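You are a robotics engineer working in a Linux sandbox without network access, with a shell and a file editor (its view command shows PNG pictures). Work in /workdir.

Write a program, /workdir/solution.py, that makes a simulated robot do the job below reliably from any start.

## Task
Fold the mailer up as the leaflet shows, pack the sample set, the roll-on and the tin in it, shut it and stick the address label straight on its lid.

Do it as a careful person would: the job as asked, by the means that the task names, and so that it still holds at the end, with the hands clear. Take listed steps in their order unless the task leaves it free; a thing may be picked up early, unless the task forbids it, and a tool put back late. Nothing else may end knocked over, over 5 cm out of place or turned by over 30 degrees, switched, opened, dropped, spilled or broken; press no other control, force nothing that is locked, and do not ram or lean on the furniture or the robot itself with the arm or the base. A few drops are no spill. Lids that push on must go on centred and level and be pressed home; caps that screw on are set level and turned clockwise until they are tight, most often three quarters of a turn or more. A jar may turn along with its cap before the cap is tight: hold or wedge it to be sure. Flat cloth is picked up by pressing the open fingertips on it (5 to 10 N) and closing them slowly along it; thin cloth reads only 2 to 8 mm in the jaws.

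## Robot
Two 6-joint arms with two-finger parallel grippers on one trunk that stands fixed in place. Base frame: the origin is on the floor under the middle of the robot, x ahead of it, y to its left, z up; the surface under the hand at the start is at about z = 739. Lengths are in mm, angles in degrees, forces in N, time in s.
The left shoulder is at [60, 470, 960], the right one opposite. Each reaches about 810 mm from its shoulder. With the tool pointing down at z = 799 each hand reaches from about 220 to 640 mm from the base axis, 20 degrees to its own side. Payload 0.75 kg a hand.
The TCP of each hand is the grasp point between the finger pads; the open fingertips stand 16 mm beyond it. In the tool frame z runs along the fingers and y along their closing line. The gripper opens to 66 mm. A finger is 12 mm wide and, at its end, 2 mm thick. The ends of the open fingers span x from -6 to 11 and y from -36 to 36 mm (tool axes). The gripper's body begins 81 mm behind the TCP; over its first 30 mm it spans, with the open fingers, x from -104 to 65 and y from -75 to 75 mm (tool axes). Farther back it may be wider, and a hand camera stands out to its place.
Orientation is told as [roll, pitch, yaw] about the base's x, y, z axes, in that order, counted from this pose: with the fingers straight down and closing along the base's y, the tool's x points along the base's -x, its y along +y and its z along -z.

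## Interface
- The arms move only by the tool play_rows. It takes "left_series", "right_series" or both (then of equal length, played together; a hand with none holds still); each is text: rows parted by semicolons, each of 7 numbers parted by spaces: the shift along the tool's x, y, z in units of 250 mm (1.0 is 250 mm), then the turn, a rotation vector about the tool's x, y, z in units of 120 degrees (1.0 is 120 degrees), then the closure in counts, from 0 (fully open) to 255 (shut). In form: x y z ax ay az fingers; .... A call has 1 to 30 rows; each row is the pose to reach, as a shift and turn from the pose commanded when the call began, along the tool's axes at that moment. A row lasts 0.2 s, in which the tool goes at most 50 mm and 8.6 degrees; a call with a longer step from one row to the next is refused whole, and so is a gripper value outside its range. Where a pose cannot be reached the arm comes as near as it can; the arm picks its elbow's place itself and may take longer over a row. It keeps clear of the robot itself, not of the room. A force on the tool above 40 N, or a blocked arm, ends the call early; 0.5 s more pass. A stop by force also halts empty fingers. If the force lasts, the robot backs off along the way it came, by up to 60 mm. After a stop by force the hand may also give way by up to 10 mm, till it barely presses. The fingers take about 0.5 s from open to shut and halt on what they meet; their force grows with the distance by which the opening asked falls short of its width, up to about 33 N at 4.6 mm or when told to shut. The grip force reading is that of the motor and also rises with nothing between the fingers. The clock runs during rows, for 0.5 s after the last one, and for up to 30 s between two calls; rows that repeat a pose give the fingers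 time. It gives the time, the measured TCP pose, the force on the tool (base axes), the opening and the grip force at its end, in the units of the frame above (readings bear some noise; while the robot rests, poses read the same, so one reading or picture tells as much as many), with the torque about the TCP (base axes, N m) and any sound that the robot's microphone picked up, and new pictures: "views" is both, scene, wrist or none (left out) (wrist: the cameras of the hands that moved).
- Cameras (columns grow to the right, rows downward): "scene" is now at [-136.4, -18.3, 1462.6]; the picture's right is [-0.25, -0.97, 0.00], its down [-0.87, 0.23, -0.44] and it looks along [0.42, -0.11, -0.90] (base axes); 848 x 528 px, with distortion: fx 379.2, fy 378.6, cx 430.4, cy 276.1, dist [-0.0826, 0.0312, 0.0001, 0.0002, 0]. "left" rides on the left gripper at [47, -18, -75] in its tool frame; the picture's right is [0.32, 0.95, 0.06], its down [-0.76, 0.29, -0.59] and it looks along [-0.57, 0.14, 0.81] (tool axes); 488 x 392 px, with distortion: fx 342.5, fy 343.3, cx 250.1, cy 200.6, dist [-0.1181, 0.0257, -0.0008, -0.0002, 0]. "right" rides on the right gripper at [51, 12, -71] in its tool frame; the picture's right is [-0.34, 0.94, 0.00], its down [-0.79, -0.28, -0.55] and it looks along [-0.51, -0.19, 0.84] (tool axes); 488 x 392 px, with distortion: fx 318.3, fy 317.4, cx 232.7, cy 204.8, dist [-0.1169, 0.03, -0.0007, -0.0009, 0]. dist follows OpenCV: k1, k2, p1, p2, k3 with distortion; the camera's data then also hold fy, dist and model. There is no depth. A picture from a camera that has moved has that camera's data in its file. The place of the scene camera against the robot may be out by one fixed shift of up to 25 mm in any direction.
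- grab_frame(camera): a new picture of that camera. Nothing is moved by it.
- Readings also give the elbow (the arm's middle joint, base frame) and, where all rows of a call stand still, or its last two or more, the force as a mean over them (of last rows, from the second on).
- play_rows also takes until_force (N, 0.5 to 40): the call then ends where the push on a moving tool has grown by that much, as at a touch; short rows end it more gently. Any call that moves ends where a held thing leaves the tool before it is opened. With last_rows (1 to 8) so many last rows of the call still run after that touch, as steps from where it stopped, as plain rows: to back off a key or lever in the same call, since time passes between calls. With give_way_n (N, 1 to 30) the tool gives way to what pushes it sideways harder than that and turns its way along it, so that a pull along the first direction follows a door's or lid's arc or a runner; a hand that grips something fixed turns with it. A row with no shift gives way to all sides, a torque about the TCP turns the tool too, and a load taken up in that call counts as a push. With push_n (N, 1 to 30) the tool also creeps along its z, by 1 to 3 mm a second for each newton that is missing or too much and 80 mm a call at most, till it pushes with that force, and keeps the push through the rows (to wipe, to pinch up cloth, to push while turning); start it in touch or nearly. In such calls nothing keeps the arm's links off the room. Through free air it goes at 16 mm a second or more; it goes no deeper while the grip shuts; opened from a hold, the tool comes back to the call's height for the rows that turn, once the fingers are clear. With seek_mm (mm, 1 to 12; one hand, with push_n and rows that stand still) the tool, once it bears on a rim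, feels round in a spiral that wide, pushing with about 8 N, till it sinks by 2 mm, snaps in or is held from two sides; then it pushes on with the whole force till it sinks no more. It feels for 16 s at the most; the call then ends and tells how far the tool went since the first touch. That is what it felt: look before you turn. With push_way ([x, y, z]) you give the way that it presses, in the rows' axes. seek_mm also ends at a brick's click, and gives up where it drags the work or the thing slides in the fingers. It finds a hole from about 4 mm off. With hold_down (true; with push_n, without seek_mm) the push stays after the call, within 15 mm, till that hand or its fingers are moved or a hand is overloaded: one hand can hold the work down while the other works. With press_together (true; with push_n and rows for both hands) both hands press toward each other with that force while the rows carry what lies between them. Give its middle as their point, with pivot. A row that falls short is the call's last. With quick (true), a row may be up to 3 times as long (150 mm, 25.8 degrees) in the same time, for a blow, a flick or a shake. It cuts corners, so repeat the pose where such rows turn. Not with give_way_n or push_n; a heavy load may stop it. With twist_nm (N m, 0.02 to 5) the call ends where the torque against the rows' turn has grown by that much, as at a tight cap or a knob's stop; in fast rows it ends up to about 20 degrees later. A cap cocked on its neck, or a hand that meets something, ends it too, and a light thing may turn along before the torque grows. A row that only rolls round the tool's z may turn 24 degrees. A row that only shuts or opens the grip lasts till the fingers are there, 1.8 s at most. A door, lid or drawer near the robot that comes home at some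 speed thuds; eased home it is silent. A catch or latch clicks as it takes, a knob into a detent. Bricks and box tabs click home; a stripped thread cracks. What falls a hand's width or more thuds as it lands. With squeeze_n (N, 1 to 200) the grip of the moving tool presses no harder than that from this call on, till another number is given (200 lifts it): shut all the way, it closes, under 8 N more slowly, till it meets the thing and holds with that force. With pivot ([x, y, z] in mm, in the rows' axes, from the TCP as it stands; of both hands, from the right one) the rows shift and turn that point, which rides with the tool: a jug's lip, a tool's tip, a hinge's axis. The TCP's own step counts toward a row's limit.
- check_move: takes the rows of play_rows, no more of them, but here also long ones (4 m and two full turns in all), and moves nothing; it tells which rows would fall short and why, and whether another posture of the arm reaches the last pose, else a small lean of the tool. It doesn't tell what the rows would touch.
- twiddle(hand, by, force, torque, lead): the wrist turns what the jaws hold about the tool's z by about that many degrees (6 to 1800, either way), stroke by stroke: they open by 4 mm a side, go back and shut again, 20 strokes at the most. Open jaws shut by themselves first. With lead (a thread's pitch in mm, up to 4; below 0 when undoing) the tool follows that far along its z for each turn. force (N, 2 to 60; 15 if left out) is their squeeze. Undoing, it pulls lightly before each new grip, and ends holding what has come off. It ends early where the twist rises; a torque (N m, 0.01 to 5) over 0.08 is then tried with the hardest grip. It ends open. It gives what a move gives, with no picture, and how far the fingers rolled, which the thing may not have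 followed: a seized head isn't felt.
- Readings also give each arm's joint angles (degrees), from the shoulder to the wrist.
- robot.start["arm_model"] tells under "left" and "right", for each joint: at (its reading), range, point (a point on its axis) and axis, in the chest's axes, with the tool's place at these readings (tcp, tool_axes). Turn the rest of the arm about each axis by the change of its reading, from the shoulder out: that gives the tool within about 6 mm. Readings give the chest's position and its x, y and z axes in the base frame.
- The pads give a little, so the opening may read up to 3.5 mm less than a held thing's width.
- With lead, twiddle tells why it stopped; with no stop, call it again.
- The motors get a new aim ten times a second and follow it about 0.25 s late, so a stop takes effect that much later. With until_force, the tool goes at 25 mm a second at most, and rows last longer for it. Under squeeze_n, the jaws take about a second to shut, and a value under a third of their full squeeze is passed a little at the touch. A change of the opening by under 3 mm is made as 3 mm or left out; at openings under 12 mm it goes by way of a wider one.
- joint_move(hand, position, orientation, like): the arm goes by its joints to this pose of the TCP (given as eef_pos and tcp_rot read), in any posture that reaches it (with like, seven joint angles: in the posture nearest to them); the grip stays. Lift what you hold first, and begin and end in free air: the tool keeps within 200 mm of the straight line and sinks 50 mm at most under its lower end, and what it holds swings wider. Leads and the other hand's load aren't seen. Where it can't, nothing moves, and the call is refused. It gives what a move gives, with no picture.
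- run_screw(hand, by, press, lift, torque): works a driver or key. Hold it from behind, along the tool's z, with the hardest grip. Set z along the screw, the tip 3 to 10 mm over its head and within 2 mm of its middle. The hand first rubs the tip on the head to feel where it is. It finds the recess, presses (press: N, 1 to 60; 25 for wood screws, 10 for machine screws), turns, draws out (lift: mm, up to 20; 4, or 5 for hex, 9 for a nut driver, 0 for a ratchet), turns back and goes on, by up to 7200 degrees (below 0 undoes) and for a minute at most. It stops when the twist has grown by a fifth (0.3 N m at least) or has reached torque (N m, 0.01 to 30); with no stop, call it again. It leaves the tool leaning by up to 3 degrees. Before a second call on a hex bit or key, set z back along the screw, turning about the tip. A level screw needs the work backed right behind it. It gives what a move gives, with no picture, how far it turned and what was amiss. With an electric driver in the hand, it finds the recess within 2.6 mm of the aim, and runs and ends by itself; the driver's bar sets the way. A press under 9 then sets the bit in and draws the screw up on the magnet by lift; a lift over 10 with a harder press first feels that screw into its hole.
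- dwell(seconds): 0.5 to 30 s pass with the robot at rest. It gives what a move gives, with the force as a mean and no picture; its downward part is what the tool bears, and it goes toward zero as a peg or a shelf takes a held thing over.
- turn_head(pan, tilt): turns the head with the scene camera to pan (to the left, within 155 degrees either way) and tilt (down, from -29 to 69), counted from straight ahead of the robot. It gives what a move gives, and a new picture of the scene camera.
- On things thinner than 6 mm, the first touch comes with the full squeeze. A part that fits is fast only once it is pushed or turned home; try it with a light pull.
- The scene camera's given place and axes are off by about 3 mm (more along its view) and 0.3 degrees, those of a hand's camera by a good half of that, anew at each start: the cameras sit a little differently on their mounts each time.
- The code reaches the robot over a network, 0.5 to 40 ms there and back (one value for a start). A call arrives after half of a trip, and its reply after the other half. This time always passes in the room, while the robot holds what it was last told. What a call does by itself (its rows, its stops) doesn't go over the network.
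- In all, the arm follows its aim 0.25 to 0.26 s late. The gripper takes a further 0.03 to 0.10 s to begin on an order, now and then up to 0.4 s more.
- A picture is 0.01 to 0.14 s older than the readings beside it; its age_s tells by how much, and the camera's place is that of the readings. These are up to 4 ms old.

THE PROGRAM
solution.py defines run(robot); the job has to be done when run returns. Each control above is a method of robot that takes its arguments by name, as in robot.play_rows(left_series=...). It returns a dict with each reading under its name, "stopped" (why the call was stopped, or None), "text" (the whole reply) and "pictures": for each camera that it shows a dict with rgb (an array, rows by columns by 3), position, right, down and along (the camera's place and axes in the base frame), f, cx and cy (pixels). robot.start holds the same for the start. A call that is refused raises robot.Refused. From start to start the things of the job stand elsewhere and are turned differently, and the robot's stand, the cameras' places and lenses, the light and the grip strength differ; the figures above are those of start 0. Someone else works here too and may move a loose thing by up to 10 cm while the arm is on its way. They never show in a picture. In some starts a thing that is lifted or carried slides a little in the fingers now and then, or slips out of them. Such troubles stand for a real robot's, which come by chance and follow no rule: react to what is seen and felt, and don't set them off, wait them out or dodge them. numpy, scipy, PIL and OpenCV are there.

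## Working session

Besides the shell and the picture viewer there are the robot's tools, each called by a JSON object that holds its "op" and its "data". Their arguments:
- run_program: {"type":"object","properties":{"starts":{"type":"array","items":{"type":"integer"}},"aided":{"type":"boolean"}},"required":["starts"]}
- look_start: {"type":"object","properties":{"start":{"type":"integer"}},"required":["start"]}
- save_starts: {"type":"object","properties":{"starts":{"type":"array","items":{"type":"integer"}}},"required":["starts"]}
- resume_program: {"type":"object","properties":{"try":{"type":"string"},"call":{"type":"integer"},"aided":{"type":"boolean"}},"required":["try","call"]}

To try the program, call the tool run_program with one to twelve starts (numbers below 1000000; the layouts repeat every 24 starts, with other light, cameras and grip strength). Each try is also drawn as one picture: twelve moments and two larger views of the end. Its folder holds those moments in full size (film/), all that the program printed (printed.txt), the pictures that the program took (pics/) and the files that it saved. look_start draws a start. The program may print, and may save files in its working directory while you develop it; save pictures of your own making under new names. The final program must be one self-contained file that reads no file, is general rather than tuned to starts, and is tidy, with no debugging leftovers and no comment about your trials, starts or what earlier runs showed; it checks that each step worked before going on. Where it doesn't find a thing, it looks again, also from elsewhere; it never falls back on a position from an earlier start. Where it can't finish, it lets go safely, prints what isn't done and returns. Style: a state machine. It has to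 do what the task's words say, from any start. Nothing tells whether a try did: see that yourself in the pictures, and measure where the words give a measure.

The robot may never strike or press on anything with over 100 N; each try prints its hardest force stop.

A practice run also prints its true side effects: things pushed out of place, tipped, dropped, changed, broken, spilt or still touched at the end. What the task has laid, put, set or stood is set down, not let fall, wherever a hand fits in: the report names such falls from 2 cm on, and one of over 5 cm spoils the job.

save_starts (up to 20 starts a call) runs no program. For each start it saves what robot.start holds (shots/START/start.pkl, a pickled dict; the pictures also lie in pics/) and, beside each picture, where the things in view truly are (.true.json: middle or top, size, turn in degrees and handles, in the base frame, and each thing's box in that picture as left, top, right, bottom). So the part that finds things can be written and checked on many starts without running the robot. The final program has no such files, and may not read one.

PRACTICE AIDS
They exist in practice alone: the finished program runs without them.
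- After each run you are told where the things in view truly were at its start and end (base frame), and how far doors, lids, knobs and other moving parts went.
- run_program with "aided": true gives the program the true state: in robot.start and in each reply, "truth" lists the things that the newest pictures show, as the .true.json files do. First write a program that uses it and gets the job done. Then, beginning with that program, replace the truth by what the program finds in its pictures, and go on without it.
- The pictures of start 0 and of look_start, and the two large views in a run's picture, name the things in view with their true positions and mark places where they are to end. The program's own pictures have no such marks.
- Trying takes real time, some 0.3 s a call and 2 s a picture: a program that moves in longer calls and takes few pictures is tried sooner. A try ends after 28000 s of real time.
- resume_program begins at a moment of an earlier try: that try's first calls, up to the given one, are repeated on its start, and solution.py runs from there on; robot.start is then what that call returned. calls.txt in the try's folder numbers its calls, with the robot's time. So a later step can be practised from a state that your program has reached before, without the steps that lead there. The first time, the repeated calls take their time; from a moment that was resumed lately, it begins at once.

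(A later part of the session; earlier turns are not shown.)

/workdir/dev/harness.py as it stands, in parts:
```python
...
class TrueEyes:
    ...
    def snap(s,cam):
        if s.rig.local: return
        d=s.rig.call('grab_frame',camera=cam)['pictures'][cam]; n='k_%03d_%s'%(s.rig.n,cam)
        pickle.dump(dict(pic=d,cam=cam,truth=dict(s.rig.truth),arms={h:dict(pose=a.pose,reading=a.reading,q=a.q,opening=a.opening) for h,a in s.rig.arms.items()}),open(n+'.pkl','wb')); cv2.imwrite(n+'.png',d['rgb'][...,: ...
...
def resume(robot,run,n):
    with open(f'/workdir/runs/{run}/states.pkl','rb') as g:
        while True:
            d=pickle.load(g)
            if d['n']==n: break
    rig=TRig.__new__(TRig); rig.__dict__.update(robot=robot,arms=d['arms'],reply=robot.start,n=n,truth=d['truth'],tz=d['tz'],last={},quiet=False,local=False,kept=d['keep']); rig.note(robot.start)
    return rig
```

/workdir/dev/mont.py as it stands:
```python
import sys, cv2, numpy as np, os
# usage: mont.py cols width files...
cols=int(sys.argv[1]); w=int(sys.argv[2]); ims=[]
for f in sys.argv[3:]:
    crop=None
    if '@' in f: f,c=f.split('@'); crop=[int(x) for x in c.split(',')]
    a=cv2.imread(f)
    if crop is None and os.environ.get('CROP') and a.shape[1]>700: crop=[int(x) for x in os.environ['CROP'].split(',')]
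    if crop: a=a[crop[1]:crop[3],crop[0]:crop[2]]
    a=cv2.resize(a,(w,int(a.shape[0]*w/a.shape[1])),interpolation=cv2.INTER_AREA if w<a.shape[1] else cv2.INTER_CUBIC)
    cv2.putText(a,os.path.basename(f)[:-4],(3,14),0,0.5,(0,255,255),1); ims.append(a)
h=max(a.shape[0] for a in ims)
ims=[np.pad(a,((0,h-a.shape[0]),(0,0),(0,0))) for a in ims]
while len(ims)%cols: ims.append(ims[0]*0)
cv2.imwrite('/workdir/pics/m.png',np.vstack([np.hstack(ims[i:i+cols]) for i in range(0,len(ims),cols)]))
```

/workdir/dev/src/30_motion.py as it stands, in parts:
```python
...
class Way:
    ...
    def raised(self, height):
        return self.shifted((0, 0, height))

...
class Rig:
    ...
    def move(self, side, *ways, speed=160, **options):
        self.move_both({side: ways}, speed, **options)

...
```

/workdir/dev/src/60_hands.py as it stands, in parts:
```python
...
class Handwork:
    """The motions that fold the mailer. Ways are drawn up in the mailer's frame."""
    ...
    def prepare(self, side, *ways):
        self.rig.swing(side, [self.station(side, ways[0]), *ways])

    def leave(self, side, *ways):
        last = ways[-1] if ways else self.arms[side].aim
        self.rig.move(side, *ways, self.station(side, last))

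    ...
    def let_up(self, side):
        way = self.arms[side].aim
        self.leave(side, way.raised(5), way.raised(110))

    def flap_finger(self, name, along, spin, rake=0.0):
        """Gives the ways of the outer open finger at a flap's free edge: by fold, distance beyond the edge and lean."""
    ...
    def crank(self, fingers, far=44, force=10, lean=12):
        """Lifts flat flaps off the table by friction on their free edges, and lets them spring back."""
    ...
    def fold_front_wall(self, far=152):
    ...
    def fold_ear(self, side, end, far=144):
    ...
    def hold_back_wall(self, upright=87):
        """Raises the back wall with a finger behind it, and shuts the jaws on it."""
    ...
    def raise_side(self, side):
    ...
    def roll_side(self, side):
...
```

```bash
cd /workdir/dev && cat harness.py loader.py exp.py l1.py ed.py; cat sim.py
```

```text
# tracing and truth stand-ins (development only)
from S import *
import sys, pickle
def short(n): return ''.join(w[0] for w in n.split()) if ' ' in n else n
def show(M):
    P=M.place; return '(%.0f %.0f %.0f y%.1f t%.0f) '%(*P[:3,3],heading(P[:3,0]),np.degrees(np.arccos(min(1,P[2,2]))))+' '.join('%s:%.0f'%(short(n),a) for n,a in M.folds.items() if abs(a)>1.5)
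def iv(v): return ','.join('%.0f'%x for x in np.round(v)+0.)
class TRig(Rig):
    def __init__(s,robot):
        s.n=0; s.truth={}; s.tz=None; s.last={}; s.quiet=False; s.local=type(robot).__name__=='Fake'; super().__init__(robot); s.note(robot.start)
    def note(s,r):
        for t in r.get('truth',[]): s.truth[t['name']]=t
        if s.tz is None and 'mailer' in s.truth: s.tz=s.truth['mailer']['centre'][2]-1.5
    def real(s):
        if s.local: return s.robot.mailer()
        m=s.truth['mailer']; M=Mailer(pose(vec(*m['centre'])-(0,0,s.tz+1.5),turn('z',m['yaw']+90)@turn('x',m['tilt'])))
        for n,t in s.truth.items():
            if 'now' in t and n[7:] in PANELS: M.folds[n[7:]]=t['now']
        return M
    keep=None
    def call(s,c,**a):
        if not s.local:
            with open('states.pkl','ab') as g: pickle.dump(dict(n=s.n,arms=s.arms,truth=s.truth,tz=s.tz,keep=s.keep() if s.keep else None),g)
        r=super().call(c,**a); s.n+=1; s.note(r)
        if s.quiet or c=='grab_frame': return r
        f=sys._getframe(1)
        while '30_motion' in f.f_code.co_filename or 'harness' in f.f_code.co_filename: f=f.f_back
        o='%d %.0fs %s:%d'%(s.n,r.get('time_s',0),f.f_code.co_name,f.f_lineno); M=s.real() if s.local or 'mailer' in s.truth else None
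        for h,arm in s.arms.items():
            if h+'_series' in a: s.pend.append(h)
        if M is not None:
            now={'place':show(M).split(')')[0]+')',**{short(n):'%s:%.0f'%(short(n),round(v)+0.) for n,v in M.folds.items()}}
            o+=' '+' '.join(v for k,v in now.items() if s.last.get(k,k+':0')!=v); s.last=now
        if s.local: o+=' | '+' '.join('%s=%.0f'%kv for kv in s.robot.touch.items() if kv[1]>.05 and not abs(kv[1]-s.was.get(kv[0],0))<.35*kv[1]); s.was=dict(s.robot.touch); o=o+' '+r['text']; s.robot.touch={}
        else:
            ex={k:r[k] for k in r if not k.startswith(('left_','right_','chest','head','time','text','truth','pictures','stops','stopped')) and 'allow a turn' not in k}
            if ex: o+=' '+str(ex)
        if r.get('stopped'): o+=' STOPPED '+r['stopped']
        if c=='joint_move': o+=' q '+iv(s.arms[a['hand']].q)
        print('\n'+o,end=''); return r
    pend=[]; was={}
    split=0; after=None
    def move_both(s,paths,*a,**k):
        n=max(map(len,paths.values()))
        if s.split and n>s.split+1:
            for i in range(0,n,s.split):
                s.move_both({h:p[i:i+s.split] or p[-1:] for h,p in paths.items()},*a,**k)
                if s.after: s.after(list(paths)[0])
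            return
        try: super().move_both(paths,*a,**k)
        finally:
            if not s.quiet:
                for h in paths: arm=s.arms[h]; print(' [%s lag %s F %s o%.0f]'%(h[0].upper(),iv(arm.lag),iv(arm.force),arm.opening),end='')
class TrueEyes:
    def __init__(s,rig): s.rig=rig; s.k=0; s.observe()
    def observe(s,*a,**k):
        if not s.rig.local: s.snap('scene')
        M=s.rig.real(); M.place=pose((*M.place[:2,3],0),turn('z',heading(M.place[:3,0]))); s.mailer=M; return M
    def snap(s,cam):
        if s.rig.local: return
        d=s.rig.call('grab_frame',camera=cam)['pictures'][cam]; n='k_%03d_%s'%(s.rig.n,cam)
        pickle.dump(dict(pic=d,cam=cam,truth=dict(s.rig.truth),arms={h:dict(pose=a.pose,reading=a.reading,q=a.q,opening=a.opening) for h,a in s.rig.arms.items()}),open(n+'.pkl','wb')); cv2.imwrite(n+'.png',d['rgb'][...,::-1])
def start0(rig):
    CAL={'left':(vec(-0.18,0.24,-0.24,0.61,0.76,0.56),vec(-1.88,0.2,-2.5,0.37,-0.06,0.04)),'right':(vec(-0.07,-0.62,0.73,-1.3,1.73,-1.97),vec(-3.71,-6.01,1.76,0.14,-0.09,-0.05))}
    B0=pose([309,-64,739.3],turn('z',-14))
    for h,c in CAL.items(): a=rig.arms[h]; a.offsets=c[0]; a.footing=pose((0,0,-739.3))@B0@inverse(B0@pose(c[1][:3],from_rotvec(c[1][3:]))); a.aim=Way(a.pose,a.opening)
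def local(**k):
    import sim
    f=sim.Fake(**k); rig=TRig(f)
    for a in rig.arms.values(): a.footing=pose((0,0,-sim.TZ)); a.aim=Way(a.pose,66)
    return f,rig,Handwork(rig,TrueEyes(rig))
def qrange(f):
    for h in SIDES: q=np.array(f.qlog[h]); print('\n',h,q.min(0).round(),q.max(0).round(),'min|j5|',abs(q[:,4]).min().round(),end='')
def qs(arm,ways,seed=(0,50,0),every=1):
    import copy
    a=copy.copy(arm); a.joints=copy.copy(arm.joints); a.joints.range=arm.joints.range.copy(); a.joints.range[[3,5]]=(-999,999); q=vec(45,35,85,*seed); o=[]
    for i,w in enumerate(ways):
        q,m=a.angles_for(w.pose,q)
        if i%every==0 or i==len(ways)-1: o.append(iv(q)+('!%.0f'%m if m>1 else ''))
    print(arm.side,'  '.join(o))

def resume(robot,run,n):
    with open(f'/workdir/runs/{run}/states.pkl','rb') as g:
        while True:
            d=pickle.load(g)
            if d['n']==n: break
    rig=TRig.__new__(TRig); rig.__dict__.update(robot=robot,arms=d['arms'],reply=robot.start,n=n,truth=d['truth'],tz=d['tz'],last={},quiet=False,local=False,kept=d['keep']); rig.note(robot.start)
    return rig
import sys, traceback, shutil
sys.path.insert(0,'/workdir/dev')
def run(robot):
    env={'robot':robot}
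    out=open('out.txt','w',buffering=1); old=sys.stdout; sys.stdout=out
    src=open('/workdir/dev/exp.py').read(); open('exp.py','w').write(src)
    import build; open('built.py','w').write(build.text())
    try: exec(compile('from harness import *\n'+src,'exp','exec'),env)
    except Exception: traceback.print_exc(file=out)
    sys.stdout=old; out.close()
rig=resume(robot,'023_start0',57); H=Handwork(rig,TrueEyes(rig)); O=H.eyes.observe; rig.quiet=True
side='right'; arm=rig.arms[side]
def test(along,spin,rake,lean,F,down,far=13):
    finger=H.flap_finger('front wall',along,spin,rake)
    def inward(fold): return unit(finger(fold, 0, 15).pose[:3, 3] - finger(fold, 1, 15).pose[:3, 3])
    o = finger(0, 7, lean)
    rig.move(side, o.raised(25), o.raised(10), o.raised(3), o.raised(1).pushing((0, 0, -4))); table = 1 + arm.lag[2]; f0=arm.force
    a=finger(0,-4,lean).raised(table); D=vec(0,0,-down)
    rig.move(side, o.raised(table).pushing(D), a.pushing(D), a.pushing(D), a.pushing(D+(3+down)*inward(0)), speed=15); f1=arm.force
    shift=arm.pose[:3,3]-finger(0,0,lean).pose[:3,3]
    rig.move(side,finger(0,0,lean).shifted(shift).pushing(D+F*inward(0))); s2=arm.pose[:3,3]-finger(0,0,lean).pose[:3,3]; f2=arm.force
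    rig.move(side,*[finger(f,0,lean).shifted(shift).pushing(F*inward(f)) for f in steps(0,far,7)],speed=100); H.eyes.snap(side)
    print(rig.n,(along,spin,rake,lean,F,down),'table %.1f'%table,iv(f0),'edge',shift.round(1),iv(f1),'load',s2.round(1),iv(f2),'fold',rig.truth['mailer front wall']['now'],'lag',iv(arm.lag))
    rig.move(side,finger(far,12,lean))
H.prepare(side,H.flap_finger('front wall',-27,-90,0)(0,7,12))
for a in [(27,-82,-6,12,10,0),(-27,-90,0,12,10,0),(-27,-90,0,4,10,0),(-27,-90,0,12,6,0),(-27,-90,0,12,10,3),(-27,-90,0,4,10,3),(27,-90,-6,12,10,3),(27,-90,-6,12,10,0),(27,-82,-6,12,10,3),(-27,-90,0,8,14,3)]:
    try: test(*a)
    except Trouble as e: print(e)
# usage: l1.py "kwargs" "code" [sheet args]
from harness import *
def F(**k):
    return {n:k[short(n)] for n in PANELS if short(n) in k}
W=dict(fw=95,bw=95); E=dict(W,fw=90.5,bw=90.5,lfe=82,lbe=82,rfe=82,rbe=82)
L=dict(E,lfe=90,lbe=90,low=90,lwt=90,liw=90); B=dict(L,rfe=90,rbe=90,row=90,rwt=90,riw=90)
kw=dict(place=(400,20,0)); kw.update(eval('dict(%s)'%sys.argv[1])); split=kw.pop('split',0); quiet=kw.pop('quiet',0)
f,rig,H=local(**kw); rig.split=split; rig.quiet=quiet; O=H.eyes.observe
try: exec(sys.argv[2])
except Trouble as e: print('\nTROUBLE',e)
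print('\nEND %.0fs'%f.d.time,show(f.mailer()),end=''); qrange(f); print()
if quiet: print(' '.join('%s=%.0f'%kv for kv in f.touch.items()))
if len(sys.argv)>3: T=lambda a,b,n=8:np.linspace(a,b,n); eval('f.sheet(%s)'%sys.argv[3])
# helper: replace a def (function or method) in a source file by name, or append to the last class
import re,textwrap
def put(path,src):
    path='/workdir/dev/src/'+path; s=open(path).read()
    for m in re.finditer(r'(?ms)^( *)def (\w+)\(.*?(?=^\1def |\Z)',src):
        ind,name,new=m.group(1),m.group(2),m.group(0).rstrip()+'\n'
        o=re.search(r'(?m)^%sdef %s\(.*\n(?:(?:%s .*)?\n)*'%(ind,name,ind),s)
        if o: old=o.group(0); s=s[:o.start()]+new+old[len(old.rstrip())+1:]+s[o.end():]
        else: s=s.rstrip()+('\n\n' if ind else '\n\n\n')+new
    open(path,'w').write(s)
def drop(path,*names):
    path='/workdir/dev/src/'+path; s=open(path).read()
    for n in names:
        s,k=re.subn(r'(?m)^( *)def %s\(.*\n(?:(?:\1 .*)?\n)*'%n,'',s); assert k==1,n
    open(path,'w').write(s)
def sub(path,*pairs):
    path='/workdir/dev/src/'+path; s=open(path).read()
    for a,b in zip(pairs[::2],pairs[1::2]): assert a in s,a; s=s.replace(a,b)
    open(path,'w').write(s)
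# my own rough physics stand-in, for designing motions (development only)
from S import *
import mujoco, pickle, copy
from scipy.spatial import ConvexHull
ST=pickle.load(open('/workdir/shots/0/start.pkl','rb')); TZ=739.0
def boxv(x0,x1,y0,y1,z0,z1): return [(x,y,z) for x in (x0,x1) for y in (y0,y1) for z in (z0,z1)]
FING=[(x,y,16) for x in (-6,6) for y in (0,2)]+[(-14,0,-12),(13,0,-12)]+[(-29,y,-50) for y in (5,21)]+[(24,y,-48) for y in (5,25)]+[(x,y,-75) for x in (-20,15) for y in (6,25)]
def hand(s): return {'rail':boxv(-22,17,-75,75,-97,-73),'rail2':boxv(-36,0,-50,50,-97,-85),'motor':boxv(-40,10,-22,22,-135,-97),'d405':boxv(-117,-40,-23,23,-135,-95),'cam':boxv(38,68,-s*13-15,-s*13+15,-95,-70),'wrist':boxv(-30,30,-30,30,-220,-135)}
def S_(v): return ' '.join('%.6f'%x for x in np.ravel(v))
def quat(R): return S_(Rotation.from_matrix(R).as_quat()[[3,0,1,2]])
def short(n): return ''.join(w[0] for w in n.split()) if ' ' in n else n
class Fake:
    class Refused(Exception): pass
    def __init__(s,place=(315,-80,0),folds={},spring=1.0,kc=2.4e-5,mu=.5,mut=.5,muf=1.0,items=(),feeder=(440,-350,0),neg=-1,err=0,seed=0):
        s.kin={h:Kinematics(ST,h) for h in SIDES}; s.arm={h:Arm(ST,h) for h in SIDES}; s.spring=spring; s.G={}; meshes=[]; acts=[]; rng=np.random.default_rng(seed)
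        def geom(name,v,col,extra=''):
            v=np.array(v,float); s.G[name]=(v,col); meshes.append(f'<mesh name="{name}" vertex="{S_(v/1000)}"/>')
            return f'<geom name="{name}" type="mesh" mesh="{name}" {extra}/>'
        w=f'<geom name="table" type="plane" size="2 2 .1" friction="{mut}" contype="1" conaffinity="0"/>'
        w+=geom('deck',boxv(-100,183,-400,400,20,94),(70,70,70),'contype="1" conaffinity="0"')+geom('leaflet',[(645+z*.4+d,y,z) for z in (0,250) for y in (-300,150) for d in (0,5)],(200,220,230),'contype="1" conaffinity="0"')
        w+=geom('feeder',apply(pose((*feeder[:2],0),turn('z',feeder[2])),boxv(-58,58,-55,55,0,73)),(50,50,50),'contype="1" conaffinity="0"')
        for h,k in s.kin.items():
            bit=2 if h=='left' else 4; ct=f'contype="{bit}" conaffinity="{15-bit}" mass="0.01" friction="{muf} .005" condim="4"'; b=''
            e=rng.normal(0,err,3)*(1,1,.6)
            for j in range(6):
                kp=57.3/Arm.GIVE[j]
                b+=f'<body name="{h}{j}" gravcomp="1" pos="{S_((vec(0,0,-TZ)+e)/1000*(j==0))}"><inertial pos="{S_(k.points[j]/1000)}" mass=".05" diaginertia="1e-4 1e-4 1e-4"/><joint name="{h}{j}" pos="{S_(k.points[j]/1000)}" axis="{S_(k.axes[j])}" ref="{k.at[j]}" damping="{kp*.07}" armature="{kp*.001}" frictionloss="1" solimpfriction=".999 .9999 .001"/>'
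                acts.append(f'<position name="{h}{j}" joint="{h}{j}" kp="{kp}"/>')
                if j==2:
                    d=unit(k.points[4]-k.points[2]); n=np.cross(d,k.axes[2]); b+=geom(h[0].upper()+'.fore',[p+a*22*k.axes[2]+c*22*n for p in (k.points[2],k.points[4]) for a in (1,-1) for c in (1,-1)],(90,90,90),ct)
            b+=f'<body name="{h}tool" gravcomp="1" pos="{S_(k.tool[:3,3]/1000)}" quat="{quat(k.tool[:3,:3])}">'
            for n,v in hand(SIDES[h]).items(): b+=geom(h[0].upper()+'.'+n,v,(130,100,80) if h=='left' else (80,120,90),ct)
            for f in (1,-1):
                b+=f'<body gravcomp="1"><joint name="{h}f{f}" type="slide" axis="0 {f} 0" damping="300" armature="1" range="0 .033" solreflimit=".003 1"/>'+geom(h[0].upper()+'.f'+'+-'[f<0],np.array(FING)*(1,f,1),(170,130,100) if h=='left' else (100,160,110),ct)+'</body>'
                acts.append(f'<position name="{h}f{f}" joint="{h}f{f}" kp="14300" forcerange="-33 33"/>')
            w+=b+'</body>'*7
        def body(n):
            p=PANELS[n]; o=p.outline.copy()
            if 'inner' in n: o[:,1]=np.clip(o[:,1],-244.8,244.8)
            if p.parent:
                d=(o-p.hinge[:2])@p.outward[:2]; o+=np.outer(np.maximum(0,1.5-d),p.outward[:2])
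            for c,pc in PANELS.items():
                if pc.parent==n: d=(o-pc.hinge[:2])@pc.outward[:2]; o-=np.outer(np.maximum(0,d+(1.5 if 'wall top' in n else 0)),pc.outward[:2])
            a=cv2.contourArea(p.outline.astype(np.float32)); t=np.cross(p.outward,(0,0,1)); L=np.ptp(p.outline@t[:2])
            j=f'<joint name="{n}" pos="{S_(p.hinge/1000)}" axis="{S_(t)}" stiffness="{kc*L*57.3}" damping="{kc*L*57.3*.04}" armature="2e-5" range="{neg} 178" solreflimit=".01 1"/>' if p.parent else '<freejoint name="floor"/>'
            return f'<body name="{n}">'+j+geom(short(n),[(x,y,z) for x,y in o for z in (0,3)],(170,150,240),f'contype="8" conaffinity="15" mass="{a*4.5e-7}" friction="{mu}"')+''.join(body(c) for c,pc in PANELS.items() if pc.parent==n)+'</body>'
        w+=body('floor')
        for n,(x,y,a),(l,b,hh) in items:
            v=boxv(-l/2,l/2,-b/2,b/2,0,hh) if l!=b else [(l/2*cos(t),l/2*sin(t),z) for t in range(0,360,15) for z in (0,hh)]
            w+=f'<body name="{n}" pos="{x/1000} {y/1000} .0031" euler="0 0 {a}"><freejoint/>'+geom(n,v,(90,200,200),'contype="8" conaffinity="15" mass=".04" friction=".5"')+'</body>'
        eq=''.join(f'<joint joint1="{h}f1" joint2="{h}f-1" solref=".004 1"/>' for h in SIDES)+''.join(f'<joint name="{h}{n}" joint1="{h} {n}" polycoef="1.5708 0 0 0 0" active="false" solref=".004 1" solimp=".99 .999 .001"/>' for h in SIDES for n in ('outer wall','wall top','inner wall'))
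        s.m=m=mujoco.MjModel.from_xml_string(f'<mujoco><option timestep=".001" integrator="implicitfast" cone="elliptic" impratio="10" noslip_iterations="2"/><default><geom solref=".003 1" solimp=".98 .995 .001"/></default><asset>{"".join(meshes)}</asset><worldbody>{w}</worldbody><equality>{eq}</equality><actuator>{"".join(acts)}</actuator></mujoco>')
        s.d=d=mujoco.MjData(m); s.N=[n for n in PANELS if n!='floor']; s.ja=np.array([m.joint(n).qposadr[0] for n in s.N])
        d.joint('floor').qpos=[place[0]/1000,place[1]/1000,0,cos(place[2]/2),0,0,sin(place[2]/2)]
        s.rest=np.array([folds.get(n,0.) for n in s.N],float); d.qpos[s.ja]=np.radians(s.rest)
        s.qa={h:np.array([m.joint(f'{h}{j}').qposadr[0] for j in range(6)]) for h in SIDES}; s.qc={}; s.op={h:66. for h in SIDES}; s.cmd={}
        for h in SIDES: s.qc[h]=vec(40,5,95,0,80,40); d.qpos[s.qa[h]]=np.radians(s.qc[h]); d.joint(h+'f1').qpos=d.joint(h+'f-1').qpos=.033; s.cmd[h]=s.kin[h].forward(s.qc[h])[0]
        s.touch={}; s.film=[]; s.sound=''; s.qlog={h:[] for h in SIDES}; s.run({},.5); s.start={**{k:ST[k] for k in ('arm_model','chest position','chest axes')},**s.reply()}
    def run(s,goal,T):
        m,d=s.m,s.d; n=max(1,round(T/.02)); q0=dict(s.qc); lead={}
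        for h in SIDES:
            lead[h],fr=s.arm[h].lead(goal.get(h,s.qc[h]),np.zeros(3)); m.dof_frictionloss[s.qa[h]]=fr/Arm.GIVE*.9; s.qlog[h].append(s.qc[h])
        for i in range(n):
            for k,h in enumerate(SIDES):
                if h in goal: s.qc[h]=q0[h]+(goal[h]-q0[h])*(i+1)/n
                d.ctrl[k*8:k*8+6]=np.radians(s.qc[h]-lead[h]); d.ctrl[k*8+6:k*8+8]=s.op[h]/2000 if s.op[h]>0 else -.003
            A=np.degrees(d.qpos[s.ja]); e=A-s.rest; sg=np.sign(e); back=np.maximum(s.rest*sg,0)
            s.rest+=sg*np.maximum(0,abs(e)-s.spring*(15+.8*back))*.2; e=A-s.rest
            s.rest+=sg*np.maximum(0,abs(e)-s.spring*(17+.47*back))*.02/4; m.qpos_spring[s.ja]=np.radians(s.rest)
            M=Mailer(np.eye(4),dict(zip(s.N,A)))
            for h,sg in SIDES.items():
                if M.folds[h+' inner wall']>60 and not d.eq_active[m.equality(h+'wall top').id] and np.linalg.norm(apply(M.frame(h+' inner wall'),(0,sg*246,1.5))-(0,sg*91.5,2.5))<2.5:
                    for n_ in ('outer wall','wall top','inner wall'): d.eq_active[m.equality(h+n_).id]=1
                    s.sound='click'
            mujoco.mj_step(m,d,20); f=np.zeros(6); now={}
            for ci in range(d.ncon):
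                c=d.contact[ci]; a,b=sorted((m.geom(c.geom1).name,m.geom(c.geom2).name))
                if '.' in a or {a,b}&{'deck','leaflet','feeder'}: mujoco.mj_contactForce(m,d,ci,f); now[a+':'+b]=now.get(a+':'+b,0)+f[0]
            for k,v in now.items(): s.touch[k]=max(s.touch.get(k,0),v)
            if i%10==9: s.film.append((d.time,d.qpos.copy()))
    def force(s,h):
        F=np.zeros(3); f=np.zeros(6)
        for ci in range(s.d.ncon):
            c=s.d.contact[ci]
            for g,sg in ((c.geom1,-1),(c.geom2,1)):
                if s.m.geom(g).name.startswith(h[0].upper()+'.'): mujoco.mj_contactForce(s.m,s.d,ci,f); F+=sg*f[:3]@c.frame.reshape(3,3)
        return F
    def mailer(s):
        q=s.d.joint('floor').qpos; return Mailer(pose(q[:3]*1000,Rotation.from_quat(q[[4,5,6,3]]).as_matrix()),{'floor':0,**dict(zip(s.N,np.degrees(s.d.qpos[s.ja])))})
    def reply(s,stopped=None):
        r={'time_s':round(s.d.time,1),'stopped':stopped,'text':s.sound}; s.sound=''
        for h in SIDES:
            q=np.degrees(s.d.qpos[s.qa[h]]); T=s.kin[h].forward(q)[0]
            r.update({h+'_eef_pos':T[:3,3],h+'_tcp_rot':Rotation.from_matrix(T[:3,:3]@TOOL_DOWN).as_euler('xyz',degrees=True),h+'_joint angles':np.insert(q,2,0),h+'_force':s.force(h),h+'_opening':float(s.d.joint(h+'f1').qpos[0]+s.d.joint(h+'f-1').qpos[0])*1000})
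        return r
    def play_rows(s,squeeze_n=None,**kw):
        rows={h:np.array([r.split() for r in kw[h+'_series'].split(';')],float) for h in SIDES if h+'_series' in kw}; c0=dict(s.cmd)
        for h in rows:
            if squeeze_n: k=8*(h=='right')+6; s.m.actuator_forcerange[k:k+2,0]=-min(33,squeeze_n)
        for i in range(len(next(iter(rows.values())))):
            g={}; T=.2
            for h,r in rows.items():
                c=c0[h]@pose(r[i,:3]*250,from_rotvec(r[i,3:6]*120)); dd,da=gap(c,s.cmd[h]); assert dd<50.1 and da<8.61,(dd,da); s.cmd[h]=c
                g[h]=s.kin[h].solve(c,s.qc[h])[0]; op=66*(1-r[i,6]/255); T=max(T,abs(g[h]-s.qc[h]).max()/90,abs(op-s.op[h])/110*(dd<.1)); s.op[h]=op
            s.run(g,T)
            if any(np.linalg.norm(s.force(h))>48 for h in rows):
                for h in rows: s.qc[h]=np.degrees(s.d.qpos[s.qa[h]]); s.cmd[h]=s.kin[h].forward(s.qc[h])[0]
                return s.reply('force')
        s.run({},.5); return s.reply()
    def joint_move(s,hand,position,orientation,like):
        c=pose(position,Rotation.from_euler('xyz',orientation,degrees=True).as_matrix()@TOOL_DOWN); q=s.kin[hand].solve(c,np.delete(like,2))[0]; s.cmd[hand]=c
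        s.run({hand:q},max(.4,abs(q-s.qc[hand]).max()/60)); s.run({},.5); return s.reply()
    def dwell(s,seconds): s.run({},seconds); return s.reply()
    def turn_head(s,**k): return s.reply()
    def draw(s,qpos,az=180,el=35,size=(400,300),scale=.7,centre=None):
        d=mujoco.MjData(s.m); d.qpos[:]=qpos; mujoco.mj_kinematics(s.m,d); W,H=size
        c=d.body('floor').xpos*1000+(0,0,70) if centre is None else d.body('floor').xpos*1000+centre; f=-vec(cos(az)*cos(el),sin(az)*cos(el),sin(el)); r=vec(-sin(az),cos(az),0); V=np.array([r,np.cross(f,r),f])
        im=np.full((H,W,3),235,np.uint8); zb=np.full((H,W),1e9); ids=np.zeros((H,W),np.int32); yy,xx=np.mgrid[:H,:W]
        for gi,(n,(v,col)) in enumerate(s.G.items()):
            if n in('deck','leaflet') and el<60 and abs(f[0])>.5 and (f[0]>0)==(n=='deck'): continue
            b=d.body(s.m.geom(n).bodyid[0]); p=((v@b.xmat.reshape(3,3).T+b.xpos*1000)-c)@V.T*scale+(W/2,H/2,0); hull=ConvexHull(p)
            for t,e in zip(hull.simplices,hull.equations):
                if e[2]>-.02: continue
                x0,y0=np.maximum(np.floor(p[t,:2].min(0)).astype(int),0); x1,y1=np.minimum(np.ceil(p[t,:2].max(0)).astype(int)+1,(W,H))
                if x1<=x0 or y1<=y0: continue
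                M=np.zeros((y1-y0,x1-x0),np.uint8); cv2.fillConvexPoly(M,((p[t,:2]-(x0,y0))*16).astype(np.int32),1,shift=4); sl=np.s_[y0:y1,x0:x1]
                z=np.clip(-(e[0]*xx[sl]+e[1]*yy[sl]+e[3])/e[2],p[t,2].min(),p[t,2].max()); k=(M>0)&(z<zb[sl]); zb[sl][k]=z[k]; im[sl][k]=np.array(col)*(.65+.35*abs(e[:3]@unit((.4,.6,.7)))); ids[sl][k]=gi+1
        im[(ids!=np.roll(ids,1,0))|(ids!=np.roll(ids,1,1))]//=2
        return im
    def sheet(s,times,views=((180,35),),cols=4,**kw):
        ims=[]
        for t in times:
            tt,q=min(s.film,key=lambda f:abs(f[0]-t))
            for az,el in views: im=s.draw(q,az,el,**kw); cv2.putText(im,'%.1f'%tt,(3,14),0,.5,(0,0,0)); im[0]=im[:,0]=0; ims.append(im)
        while len(ims)%cols: ims.append(ims[0]*0)
        cv2.imwrite('/workdir/pics/m.png',np.vstack([np.hstack(ims[i:i+cols]) for i in range(0,len(ims),cols)]))
def show(M):
    P=M.place; return '(%.0f %.0f %.0f y%.1f t%.0f) '%(*P[:3,3],heading(P[:3,0]),np.degrees(np.arccos(min(1,P[2,2]))))+' '.join('%s:%.0f'%(short(n),a) for n,a in M.folds.items() if abs(a)>1.5)
```

View /workdir/start0/pics/000_scene.png

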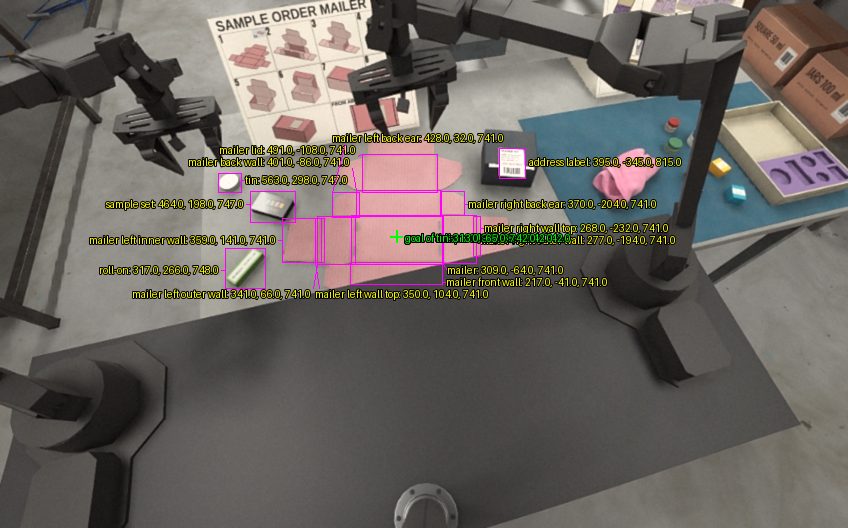

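```bash
cd /workdir/dev && cat > exp.py <<'E'
rig=resume(robot,'023_start0',57); H=Handwork(rig,TrueEyes(rig)); O=H.eyes.observe
H.prepare("right", H.flap_finger("front wall", 27, -82, -6)(0,7,12))
for i in range(4):
    finger=H.flap_finger("front wall", 27, -82, -6)
    H.crank({"right": finger}, 55)
    if O().folds['front wall']>12: break
H.leave("right", H.arms["right"].aim.raised(80)); H.let_up("left"); O()
rig.split=4; rig.after=lambda h:H.eyes.snap('scene')
H.fold_front_wall(); rig.split=0; O()
H.hold_back_wall(); O()
E
cp loader.py ../solution.py
```

```text
(no output)
```

{"op": "resume_program", "data": {"try": "023_start0", "call": 57, "aided": true}}

```text
start 0: the program ran to its end; ended at 132 s after 19 calls; force stops 0; side effects: wj mailer is still touched; picture: runs/025_start0/film.png
truly, at the start (base frame, mm): mailer middle [309.0, -64.0, 741.0], turned -104.0 degrees; sample set middle [464.0, 198.0, 747.0], turned 57.0 degrees; mailer inside top [313.0, -65.0, 742.0], turned -104.0 degrees; roll-on middle [317.0, 266.0, 748.0], turned -45.0 degrees; tin middle [563.0, 298.0, 747.0], turned 45.0 degrees; address label middle [395.0, -345.0, 815.0], turned -109.0 degrees; mailer left inner wall middle [359.0, 141.0, 741.0], turned to 0.0 degrees (shut 90.0, open 0.0); mailer left wall top middle [350.0, 104.0, 741.0], turned to 0.0 degrees (shut 90.0, open 0.0); mailer back wall middle [401.0, -86.0, 741.0], turned to -0.0 degrees (shut 90.0, open 0.0); mailer right back ear middle [370.0, -204.0, 741.0], turned to 0.0 degrees (shut 90.0, open 0.0); mailer right outer wall middle [277.0, -194.0, 741.0], turned to -0.0 degrees (shut 90.0, open 0.0); mailer left outer wall middle [341.0, 66.0, 741.0], turned to -0.0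 degrees (shut 90.0, open 0.0); mailer right wall top middle [268.0, -232.0, 741.0], turned to 0.0 degrees (shut 90.0, open 0.0); mailer front wall middle [217.0, -41.0, 741.0], turned to 0.0 degrees (shut 90.0, open 0.0); mailer lid middle [491.0, -108.0, 741.0], turned to -0.0 degrees (shut 90.0, open 0.0); mailer left back ear middle [428.0, 32.0, 741.0], turned to 0.0 degrees (shut 90.0, open 0.0)
truly, at the end (base frame, mm): mailer middle [396.0, 44.0, 741.0], turned -88.0 degrees; sample set middle [498.0, 225.0, 747.0], turned 39.0 degrees; roll-on middle [323.0, 284.0, 748.0], turned -25.0 degrees; tin middle [563.0, 298.0, 747.0], turned 45.0 degrees; address label middle [395.0, -345.0, 815.0], turned -109.0 degrees; mailer back wall middle [486.0, 46.0, 758.0], turned to 29.6 degrees (shut 90.0, open 0.0); mailer front wall middle [303.0, 41.0, 751.0], turned to 17.6 degrees (shut 90.0, open 0.0); mailer left back ear middle [475.0, 164.0, 769.0], turned to 29.8 degrees (shut 90.0, open 0.0); mailer left outer wall middle [392.0, 178.0, 742.0], turned to 1.3 degrees (shut 90.0, open 0.0); mailer left front ear middle [301.0, 163.0, 751.0], turned to 0.0 degrees (shut 90.0, open 0.0); mailer lid middle [567.0, 49.0, 804.0], turned to -0.8 degrees (shut 90.0, open 0.0); mailer left wall top middle [391.0, 217.0, 743.0], turned to 7.5 degrees (shut 90.0, open 0.0); mailer left lid wing middle [564.0, 162.0, 804.0], turned to 0.0 degrees (shut 90.0, open 0.0); mailer right front ear middle [308.0, -80.0, 751.0], turned to 0.0 degrees (shut 90.0, open 0.0); mailer right back ear middle [488.0, -75.0, 758.0], turned to 0.0 degrees (shut 90.0, open 0.0); mailer left inner wall middle [390.0, 252.0, 757.0], turned to 14.1 degrees (shut 90.0, open 0.0)
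truly, parts that move: mailer left inner wall turns from 90 (shut) to 0 (open) degrees: 0 at the start, 0 to 14.2 on the way, 14.1 at the end; mailer left wall top turns from 90 (shut) to 0 (open) degrees: 0 at the start, 0 to 7.6 on the way, 7.5 at the end; mailer back wall turns from 90 (shut) to 0 (open) degrees: -0 at the start, -0 to 29.6 on the way, 29.6 at the end; mailer right back ear turns from 90 (shut) to 0 (open) degrees: 0 at the start, 0 to 0 on the way, 0 at the end; mailer right outer wall turns from 90 (shut) to 0 (open) degrees: -0 at the start, -0 to 0.1 on the way, 0.1 at the end; mailer left outer wall turns from 90 (shut) to 0 (open) degrees: -0 at the start, -0 to 1.3 on the way, 1.3 at the end; mailer right wall top turns from 90 (shut) to 0 (open) degrees: 0 at the start, 0 to 0 on the way, 0 at the end; mailer front wall turns from 90 (shut) to 0 (open) degrees: 0 at the start, 0 to 43.9 on the way, 17.6 at the end
```

```bash
cd /workdir && cat $(dev/last)/out.txt
```

```text
59 105s prepare:52 (394 43 0 y2.0 t0) bw:30 lid:-1 low:1 lwt:8 liw:14 lbe:30 rwt:2 riw:18 q 41,-1,109,-1,57,123
60 108s each:90  [R lag -3,-1,-1 F 1,3,11 o66]
61 110s each:90  [R lag -2,1,1 F -7,-8,2 o66]
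62 113s each:90 (395 43 0 y2.0 t0) [R lag 16,-12,-12 F -6,-9,2 o66]
64 114s each:90  [R lag -1,-1,-1 F 1,4,1 o66]
66 117s each:90  [R lag -1,-3,-2 F -2,-4,13 o66]
67 119s each:90  [R lag -2,2,1 F -8,-8,1 o66]
68 122s each:90 (395 44 0 y2.0 t0) [R lag 15,-14,-12 F -6,-9,2 o66]
70 123s each:90  [R lag -2,-2,0 F 2,4,0 o66]
72 126s each:90  [R lag -2,-1,-1 F 0,0,9 o66]
73 128s each:90 fw:1 [R lag -2,1,1 F -9,-10,2 o66]
74 131s each:90 (396 44 0 y2.0 t0) fw:44 [R lag -9,0,-12 F -10,-7,3 o66]
76 132s each:90 fw:18 {'right hand out of reach, approached as far as the arm can': 'row 2 (row 2: the arm would meet the other arm; short by 11.0 mm and 1.0 degrees)'} [R lag 0,0,0 F 5,10,-2 o66]Traceback (most recent call last):
  File "solution.py", line 8, in run
    try: exec(compile('from harness import *\n'+src,'exp','exec'),env)
         ~~~~^^^^^^^^^^^^^^^^^^^^^^^^^^^^^^^^^^^^^^^^^^^^^^^^^^^^^^^^^
  File "exp", line 6, in <module>
  File "/workdir/dev/src/60_hands.py", line 109, in crank
    each(lambda finger, arm: [finger(far, 12, lean), finger(25, 14, lean)], 100)
    ~~~~^^^^^^^^^^^^^^^^^^^^^^^^^^^^^^^^^^^^^^^^^^^^^^^^^^^^^^^^^^^^^^^^^^^^^^^^
  File "/workdir/dev/src/60_hands.py", line 90, in each
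    self.rig.move_both({side: path(finger, self.arms[side]) for side, finger in fingers.items()}, speed)
    ~~~~~~~~~~~~~~~~~~^^^^^^^^^^^^^^^^^^^^^^^^^^^^^^^^^^^^^^^^^^^^^^^^^^^^^^^^^^^^^^^^^^^^^^^^^^^^^^^^^^
  File "/workdir/dev/harness.py", line 50, in move_both
    try: super().move_both(paths,*a,**k)
         ~~~~~~~~~~~~~~~~~^^^^^^^^^^^^^^
  File "/workdir/dev/src/30_motion.py", line 175, in move_both
    self.play({side: ways[first:first + 30] for side, ways in rows.items()}, options)
    ~~~~~~~~~^^^^^^^^^^^^^^^^^^^^^^^^^^^^^^^^^^^^^^^^^^^^^^^^^^^^^^^^^^^^^^^^^^^^^^^^
  File "/workdir/dev/src/30_motion.py", line 196, in play
    raise Trouble(f"the move was stopped: {stopped}")
S.Trouble: the move was stopped: right hand out of reach, approached as far as the arm can
```

```bash
cd /workdir/dev && cat > exp.py <<'E'
rig=resume(robot,'025_start0',75); H=Handwork(rig,TrueEyes(rig)); O=H.eyes.observe
finger=H.flap_finger("front wall", 27, -82, -6)
rig.move('right',finger(40,14,14),finger(40,20,14).raised(80),speed=200)
H.leave("right"); H.let_up("left"); O()
rig.split=4; rig.after=lambda h:H.eyes.snap('scene')
H.fold_front_wall(); rig.split=0; O()
H.hold_back_wall(); O()
H.fold_ear('right','back'); O()
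H.fold_ear('right','front'); O()
H.raise_side('right'); O()
rig.split=1
H.roll_side('right'); O()
E
sed -i 's/    sys.stdout=old; out.close()/    try: env["rig"].call("grab_frame",camera="scene")\n    except Exception: pass\n    sys.stdout=old; out.close()/' loader.py; cp loader.py ../solution.py
```

```text
(no output)
```

{"op": "resume_program", "data": {"try": "025_start0", "call": 75, "aided": true}}

```text
start 0: the program ran to its end; ended at 247 s after 60 calls; force stops 1, the hardest at 45 N; side effects: wj mailer back is still touched; wj mailer left back ear is still touched; wj label feed is still touched; picture: runs/026_start0/film.png
truly, at the start (base frame, mm): mailer middle [309.0, -64.0, 741.0], turned -104.0 degrees; sample set middle [464.0, 198.0, 747.0], turned 57.0 degrees; mailer inside top [313.0, -65.0, 742.0], turned -104.0 degrees; roll-on middle [317.0, 266.0, 748.0], turned -45.0 degrees; tin middle [563.0, 298.0, 747.0], turned 45.0 degrees; address label middle [395.0, -345.0, 815.0], turned -109.0 degrees; mailer left inner wall middle [359.0, 141.0, 741.0], turned to 0.0 degrees (shut 90.0, open 0.0); mailer left wall top middle [350.0, 104.0, 741.0], turned to 0.0 degrees (shut 90.0, open 0.0); mailer back wall middle [401.0, -86.0, 741.0], turned to -0.0 degrees (shut 90.0, open 0.0); mailer right back ear middle [370.0, -204.0, 741.0], turned to 0.0 degrees (shut 90.0, open 0.0); mailer right outer wall middle [277.0, -194.0, 741.0], turned to -0.0 degrees (shut 90.0, open 0.0); mailer left outer wall middle [341.0, 66.0, 741.0], turned to -0.0 degrees (shut 90.0, open 0.0); mailer right wall top middle [268.0, -232.0, 741.0], turned to 0.0 degrees (shut 90.0, open 0.0); mailer front wall middle [217.0,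 -41.0, 741.0], turned to 0.0 degrees (shut 90.0, open 0.0); mailer lid middle [491.0, -108.0, 741.0], turned to -0.0 degrees (shut 90.0, open 0.0); mailer left back ear middle [428.0, 32.0, 741.0], turned to 0.0 degrees (shut 90.0, open 0.0)
truly, at the end (base frame, mm): mailer middle [393.0, 28.0, 748.0], turned -79.0 degrees; sample set middle [516.0, 231.0, 747.0], turned 30.0 degrees; mailer inside top [397.0, 29.0, 750.0], turned -79.0 degrees; roll-on middle [330.0, 298.0, 748.0], turned -8.0 degrees; tin middle [563.0, 298.0, 747.0], turned 45.0 degrees; address label middle [395.0, -345.0, 815.0], turned -109.0 degrees; mailer left back ear middle [439.0, 162.0, 771.0], turned to -4.0 degrees (shut 90.0, open 0.0); mailer right inner wall middle [432.0, -176.0, 775.0], turned to 18.0 degrees (shut 90.0, open 0.0); mailer left lid wing middle [464.0, 166.0, 863.0], turned to 0.0 degrees (shut 90.0, open 0.0); mailer right wall top middle [425.0, -141.0, 760.0], turned to 3.7 degrees (shut 90.0, open 0.0); mailer back wall middle [460.0, 44.0, 782.0], turned to 73.9 degrees (shut 90.0, open 0.0); mailer left outer wall middle [368.0, 159.0, 741.0], turned to 4.2 degrees (shut 90.0, open 0.0); mailer lid middle [485.0, 55.0, 871.0], turned to -0.2 degrees (shut 90.0, open 0.0); mailer left wall top middle [360.0, 198.0, 741.0], turned to 6.7 degrees (shut 90.0, open 0.0); mailer right outer wall middle [418.0, -103.0, 757.0], turned to -1.0 degrees (shut 90.0, open 0.0); mailer left inner wall middle [354.0, 233.0, 754.0], turned to 13.3 degrees (shut 90.0, open 0.0)
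truly, parts that move: mailer left inner wall turns from 90 (shut) to 0 (open) degrees: 0 at the start, 0 to 16.1 on the way, 13.3 at the end; mailer left wall top turns from 90 (shut) to 0 (open) degrees: 0 at the start, 0 to 9.5 on the way, 6.7 at the end; mailer back wall turns from 90 (shut) to 0 (open) degrees: -0 at the start, -0 to 85.7 on the way, 73.9 at the end; mailer right back ear turns from 90 (shut) to 0 (open) degrees: 0 at the start, 0 to 135.5 on the way, 78.9 at the end; mailer right outer wall turns from 90 (shut) to 0 (open) degrees: -0 at the start, -6.4 to 0.4 on the way, -1 at the end; mailer left outer wall turns from 90 (shut) to 0 (open) degrees: -0 at the start, -0.1 to 4.2 on the way, 4.2 at the end; mailer right wall top turns from 90 (shut) to 0 (open) degrees: 0 at the start, 0 to 4.7 on the way, 3.7 at the end; mailer front wall turns from 90 (shut) to 0 (open) degrees: 0 at the start, 0 to 146.5 on the way, 78.7 at the end
```

```bash
cd /workdir && cat $(dev/last)/out.txt | grep -v '^    ' | cut -c1-250
```

```text
77 133s <module>:4 (396 44 0 y2.0 t0) fw:19 bw:30 lid:-1 low:1 lwt:8 liw:14 lbe:30 rwt:2 riw:18 [R lag 1,3,4 F 0,0,-3 o66]
78 136s leave:56  [R lag -1,1,2 F 4,4,0 o66]
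79 139s leave:56  [L lag 2,0,1 F 5,-3,0 o0]
81 141s prepare:52  q 20,-5,115,17,63,103
82 144s touch_down:65 (394 45 0 y2.0 t0) low:0 lwt:10 liw:16 [L lag -2,-1,-2 F 0,-1,4 o66]
83 145s touch_down:67  [L lag 0,0,-1 F 4,-3,19 o66]
85 149s prepare:52  q 36,-4,116,15,46,-64
86 152s fold_front_wall:156  [R lag -2,-1,-1 F 1,1,2 o66]
87 154s fold_front_wall:157 (394 45 1 y2.0 t1) fw:26 [R lag 2,0,1 F -1,0,-5 o66]
89 155s fold_front_wall:157 (394 45 6 y2.0 t3) fw:41 low:3 [R lag -6,3,1 F -4,0,-5 o66]
91 157s fold_front_wall:157 (394 45 1 y2.0 t1) fw:69 low:1 lwt:9 [R lag -1,3,4 F -4,-1,-2 o60]
93 159s fold_front_wall:157 (394 45 0 y2.0 t0) fw:96 low:0 [R lag 3,2,4 F -6,-4,3 o42]
95 160s fold_front_wall:157 fw:120 [R lag 4,-1,0 F -6,-5,3 o30]
97 162s fold_front_wall:157 (395 46 0 y2.0 t0) fw:139 lfe:-5 rfe:-4 [R lag 1,-1,2 F -7,-7,9 o31]
99 163s fold_front_wall:157 (400 47 0 y3.0 t0) fw:143 lfe:-11 rfe:-11 [R lag 1,1,9 F -8,-9,16 o30]
101 170s fold_front_wall:158 fw:146 lfe:-23 rfe:-23
103 172s leave:56 fw:120 lfe:-10 rfe:-10 [R lag -2,2,3 F 4,8,-3 o30]
105 173s leave:56 fw:87 [R lag 0,1,2 F 3,8,-3 o30]
107 176s leave:56 fw:86 [R lag 2,-1,1 F 3,4,0 o30]
109 179s leave:56 (400 47 4 y3.0 t4) lwt:7 liw:14 [L lag 0,0,-1 F -1,0,-3 o66]
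111 182s prepare:52  q 40,7,98,1,73,129
112 186s touch_down:65 (400 47 0 y4.0 t0) low:1 [R lag -1,-2,-2 F 3,4,10 o0]
113 187s touch_down:67  [R lag 0,0,0 F 4,5,23 o0]
115 190s prepare:52  q -2,0,132,-109,-71,113
116 193s hold_back_wall:224 (400 47 0 y3.0 t0) [L lag 1,0,-2 F -4,0,2 o49]
117 197s hold_back_wall:225 (399 47 0 y4.0 t0) bw:86 lid:0 lbe:7 [L lag 0,4,-1 F -5,7,6 o2]
118 198s hold_back_wall:226 bw:85 [L lag 1,0,0 F 3,-1,13 o2]
119 201s leave:56 bw:84 [R lag 0,0,2 F 4,4,0 o0]
121 205s prepare:52  q 17,15,104,-127,-86,111
122 208s fold_ear:194  [R lag -3,1,-1 F 0,0,2 o0]
123 213s fold_ear:195 (399 48 0 y4.0 t0) lbe:8 rbe:136 rlw:1 [R lag 2,-2,-1 F -6,-9,3 o24]
124 220s fold_ear:196 rbe:135
125 224s leave:56 lbe:7 rbe:79 [R lag 1,-1,-1 F 5,2,-2 o57]
127 225s prepare:52  q 24,-7,131,-112,-39,77
128 227s fold_ear:194  [R lag -2,0,-2 F -1,-2,3 o0]
129 232s fold_ear:195 (414 66 3 y4.0 t2) fw:108 bw:85 low:2 lbe:12 row:-6 rwt:5 rfe:24 [R lag 11,-14,-3 F -7,-20,10 o24]
130 240s fold_ear:196 (414 67 2 y4.0 t1) fw:106 rwt:4 rfe:23
131 243s leave:56 (398 25 7 y15.0 t4) fw:79 bw:69 low:4 liw:13 lfe:-9 lbe:-3 [R lag 3,2,3 F -1,1,-4 o60]
133 245s prepare:52  q 17,1,118,-130,-64,-17
134 247s raise_side:242 (393 28 7 y11.0 t4) bw:74 lbe:-4 row:-1 rfe:10 STOPPED stopped in row 7 (right hand): the force on the tool passed its limit at 45 N (the readings are from after the stop); the commanded pose is now the measured one [R lag 0,0
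  File "solution.py", line 8, in run
  File "exp", line 11, in <module>
  File "/workdir/dev/src/60_hands.py", line 242, in raise_side
  File "/workdir/dev/src/30_motion.py", line 166, in move
  File "/workdir/dev/harness.py", line 50, in move_both
  File "/workdir/dev/src/30_motion.py", line 175, in move_both
  File "/workdir/dev/src/30_motion.py", line 196, in play
S.Trouble: the move was stopped: stopped in row 7 (right hand): the force on the tool passed its limit at 45 N (the readings are from after the stop); the commanded pose is now the measured one
```

```bash
cd /workdir && D=$(dev/last); ls $D | tr '\n' ' '; python3 dev/mont.py 3 560 $D/k_102_scene.png $D/k_110_scene.png $D/k_120_scene.png $D/k_126_scene.png $D/k_132_scene.png $D/film/$(ls $D/film | tail -1)
```

```text
built.py calls.txt exp.py film film.png k_076_scene.pkl k_076_scene.png k_080_scene.pkl k_080_scene.png k_084_scene.pkl k_084_scene.png k_088_scene.pkl k_088_scene.png k_090_scene.pkl k_090_scene.png k_092_scene.pkl k_092_scene.png k_094_scene.pkl k_094_scene.png k_096_scene.pkl k_096_scene.png k_098_scene.pkl k_098_scene.png k_100_scene.pkl k_100_scene.png k_102_scene.pkl k_102_scene.png k_104_scene.pkl k_104_scene.png k_106_scene.pkl k_106_scene.png k_108_scene.pkl k_108_scene.png k_110_scene.pkl k_110_scene.png k_114_scene.pkl k_114_scene.png k_120_scene.pkl k_120_scene.png k_126_scene.pkl k_126_scene.png k_132_scene.pkl k_132_scene.png out.txt pics printed.txt solution.py states.pkl 
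```

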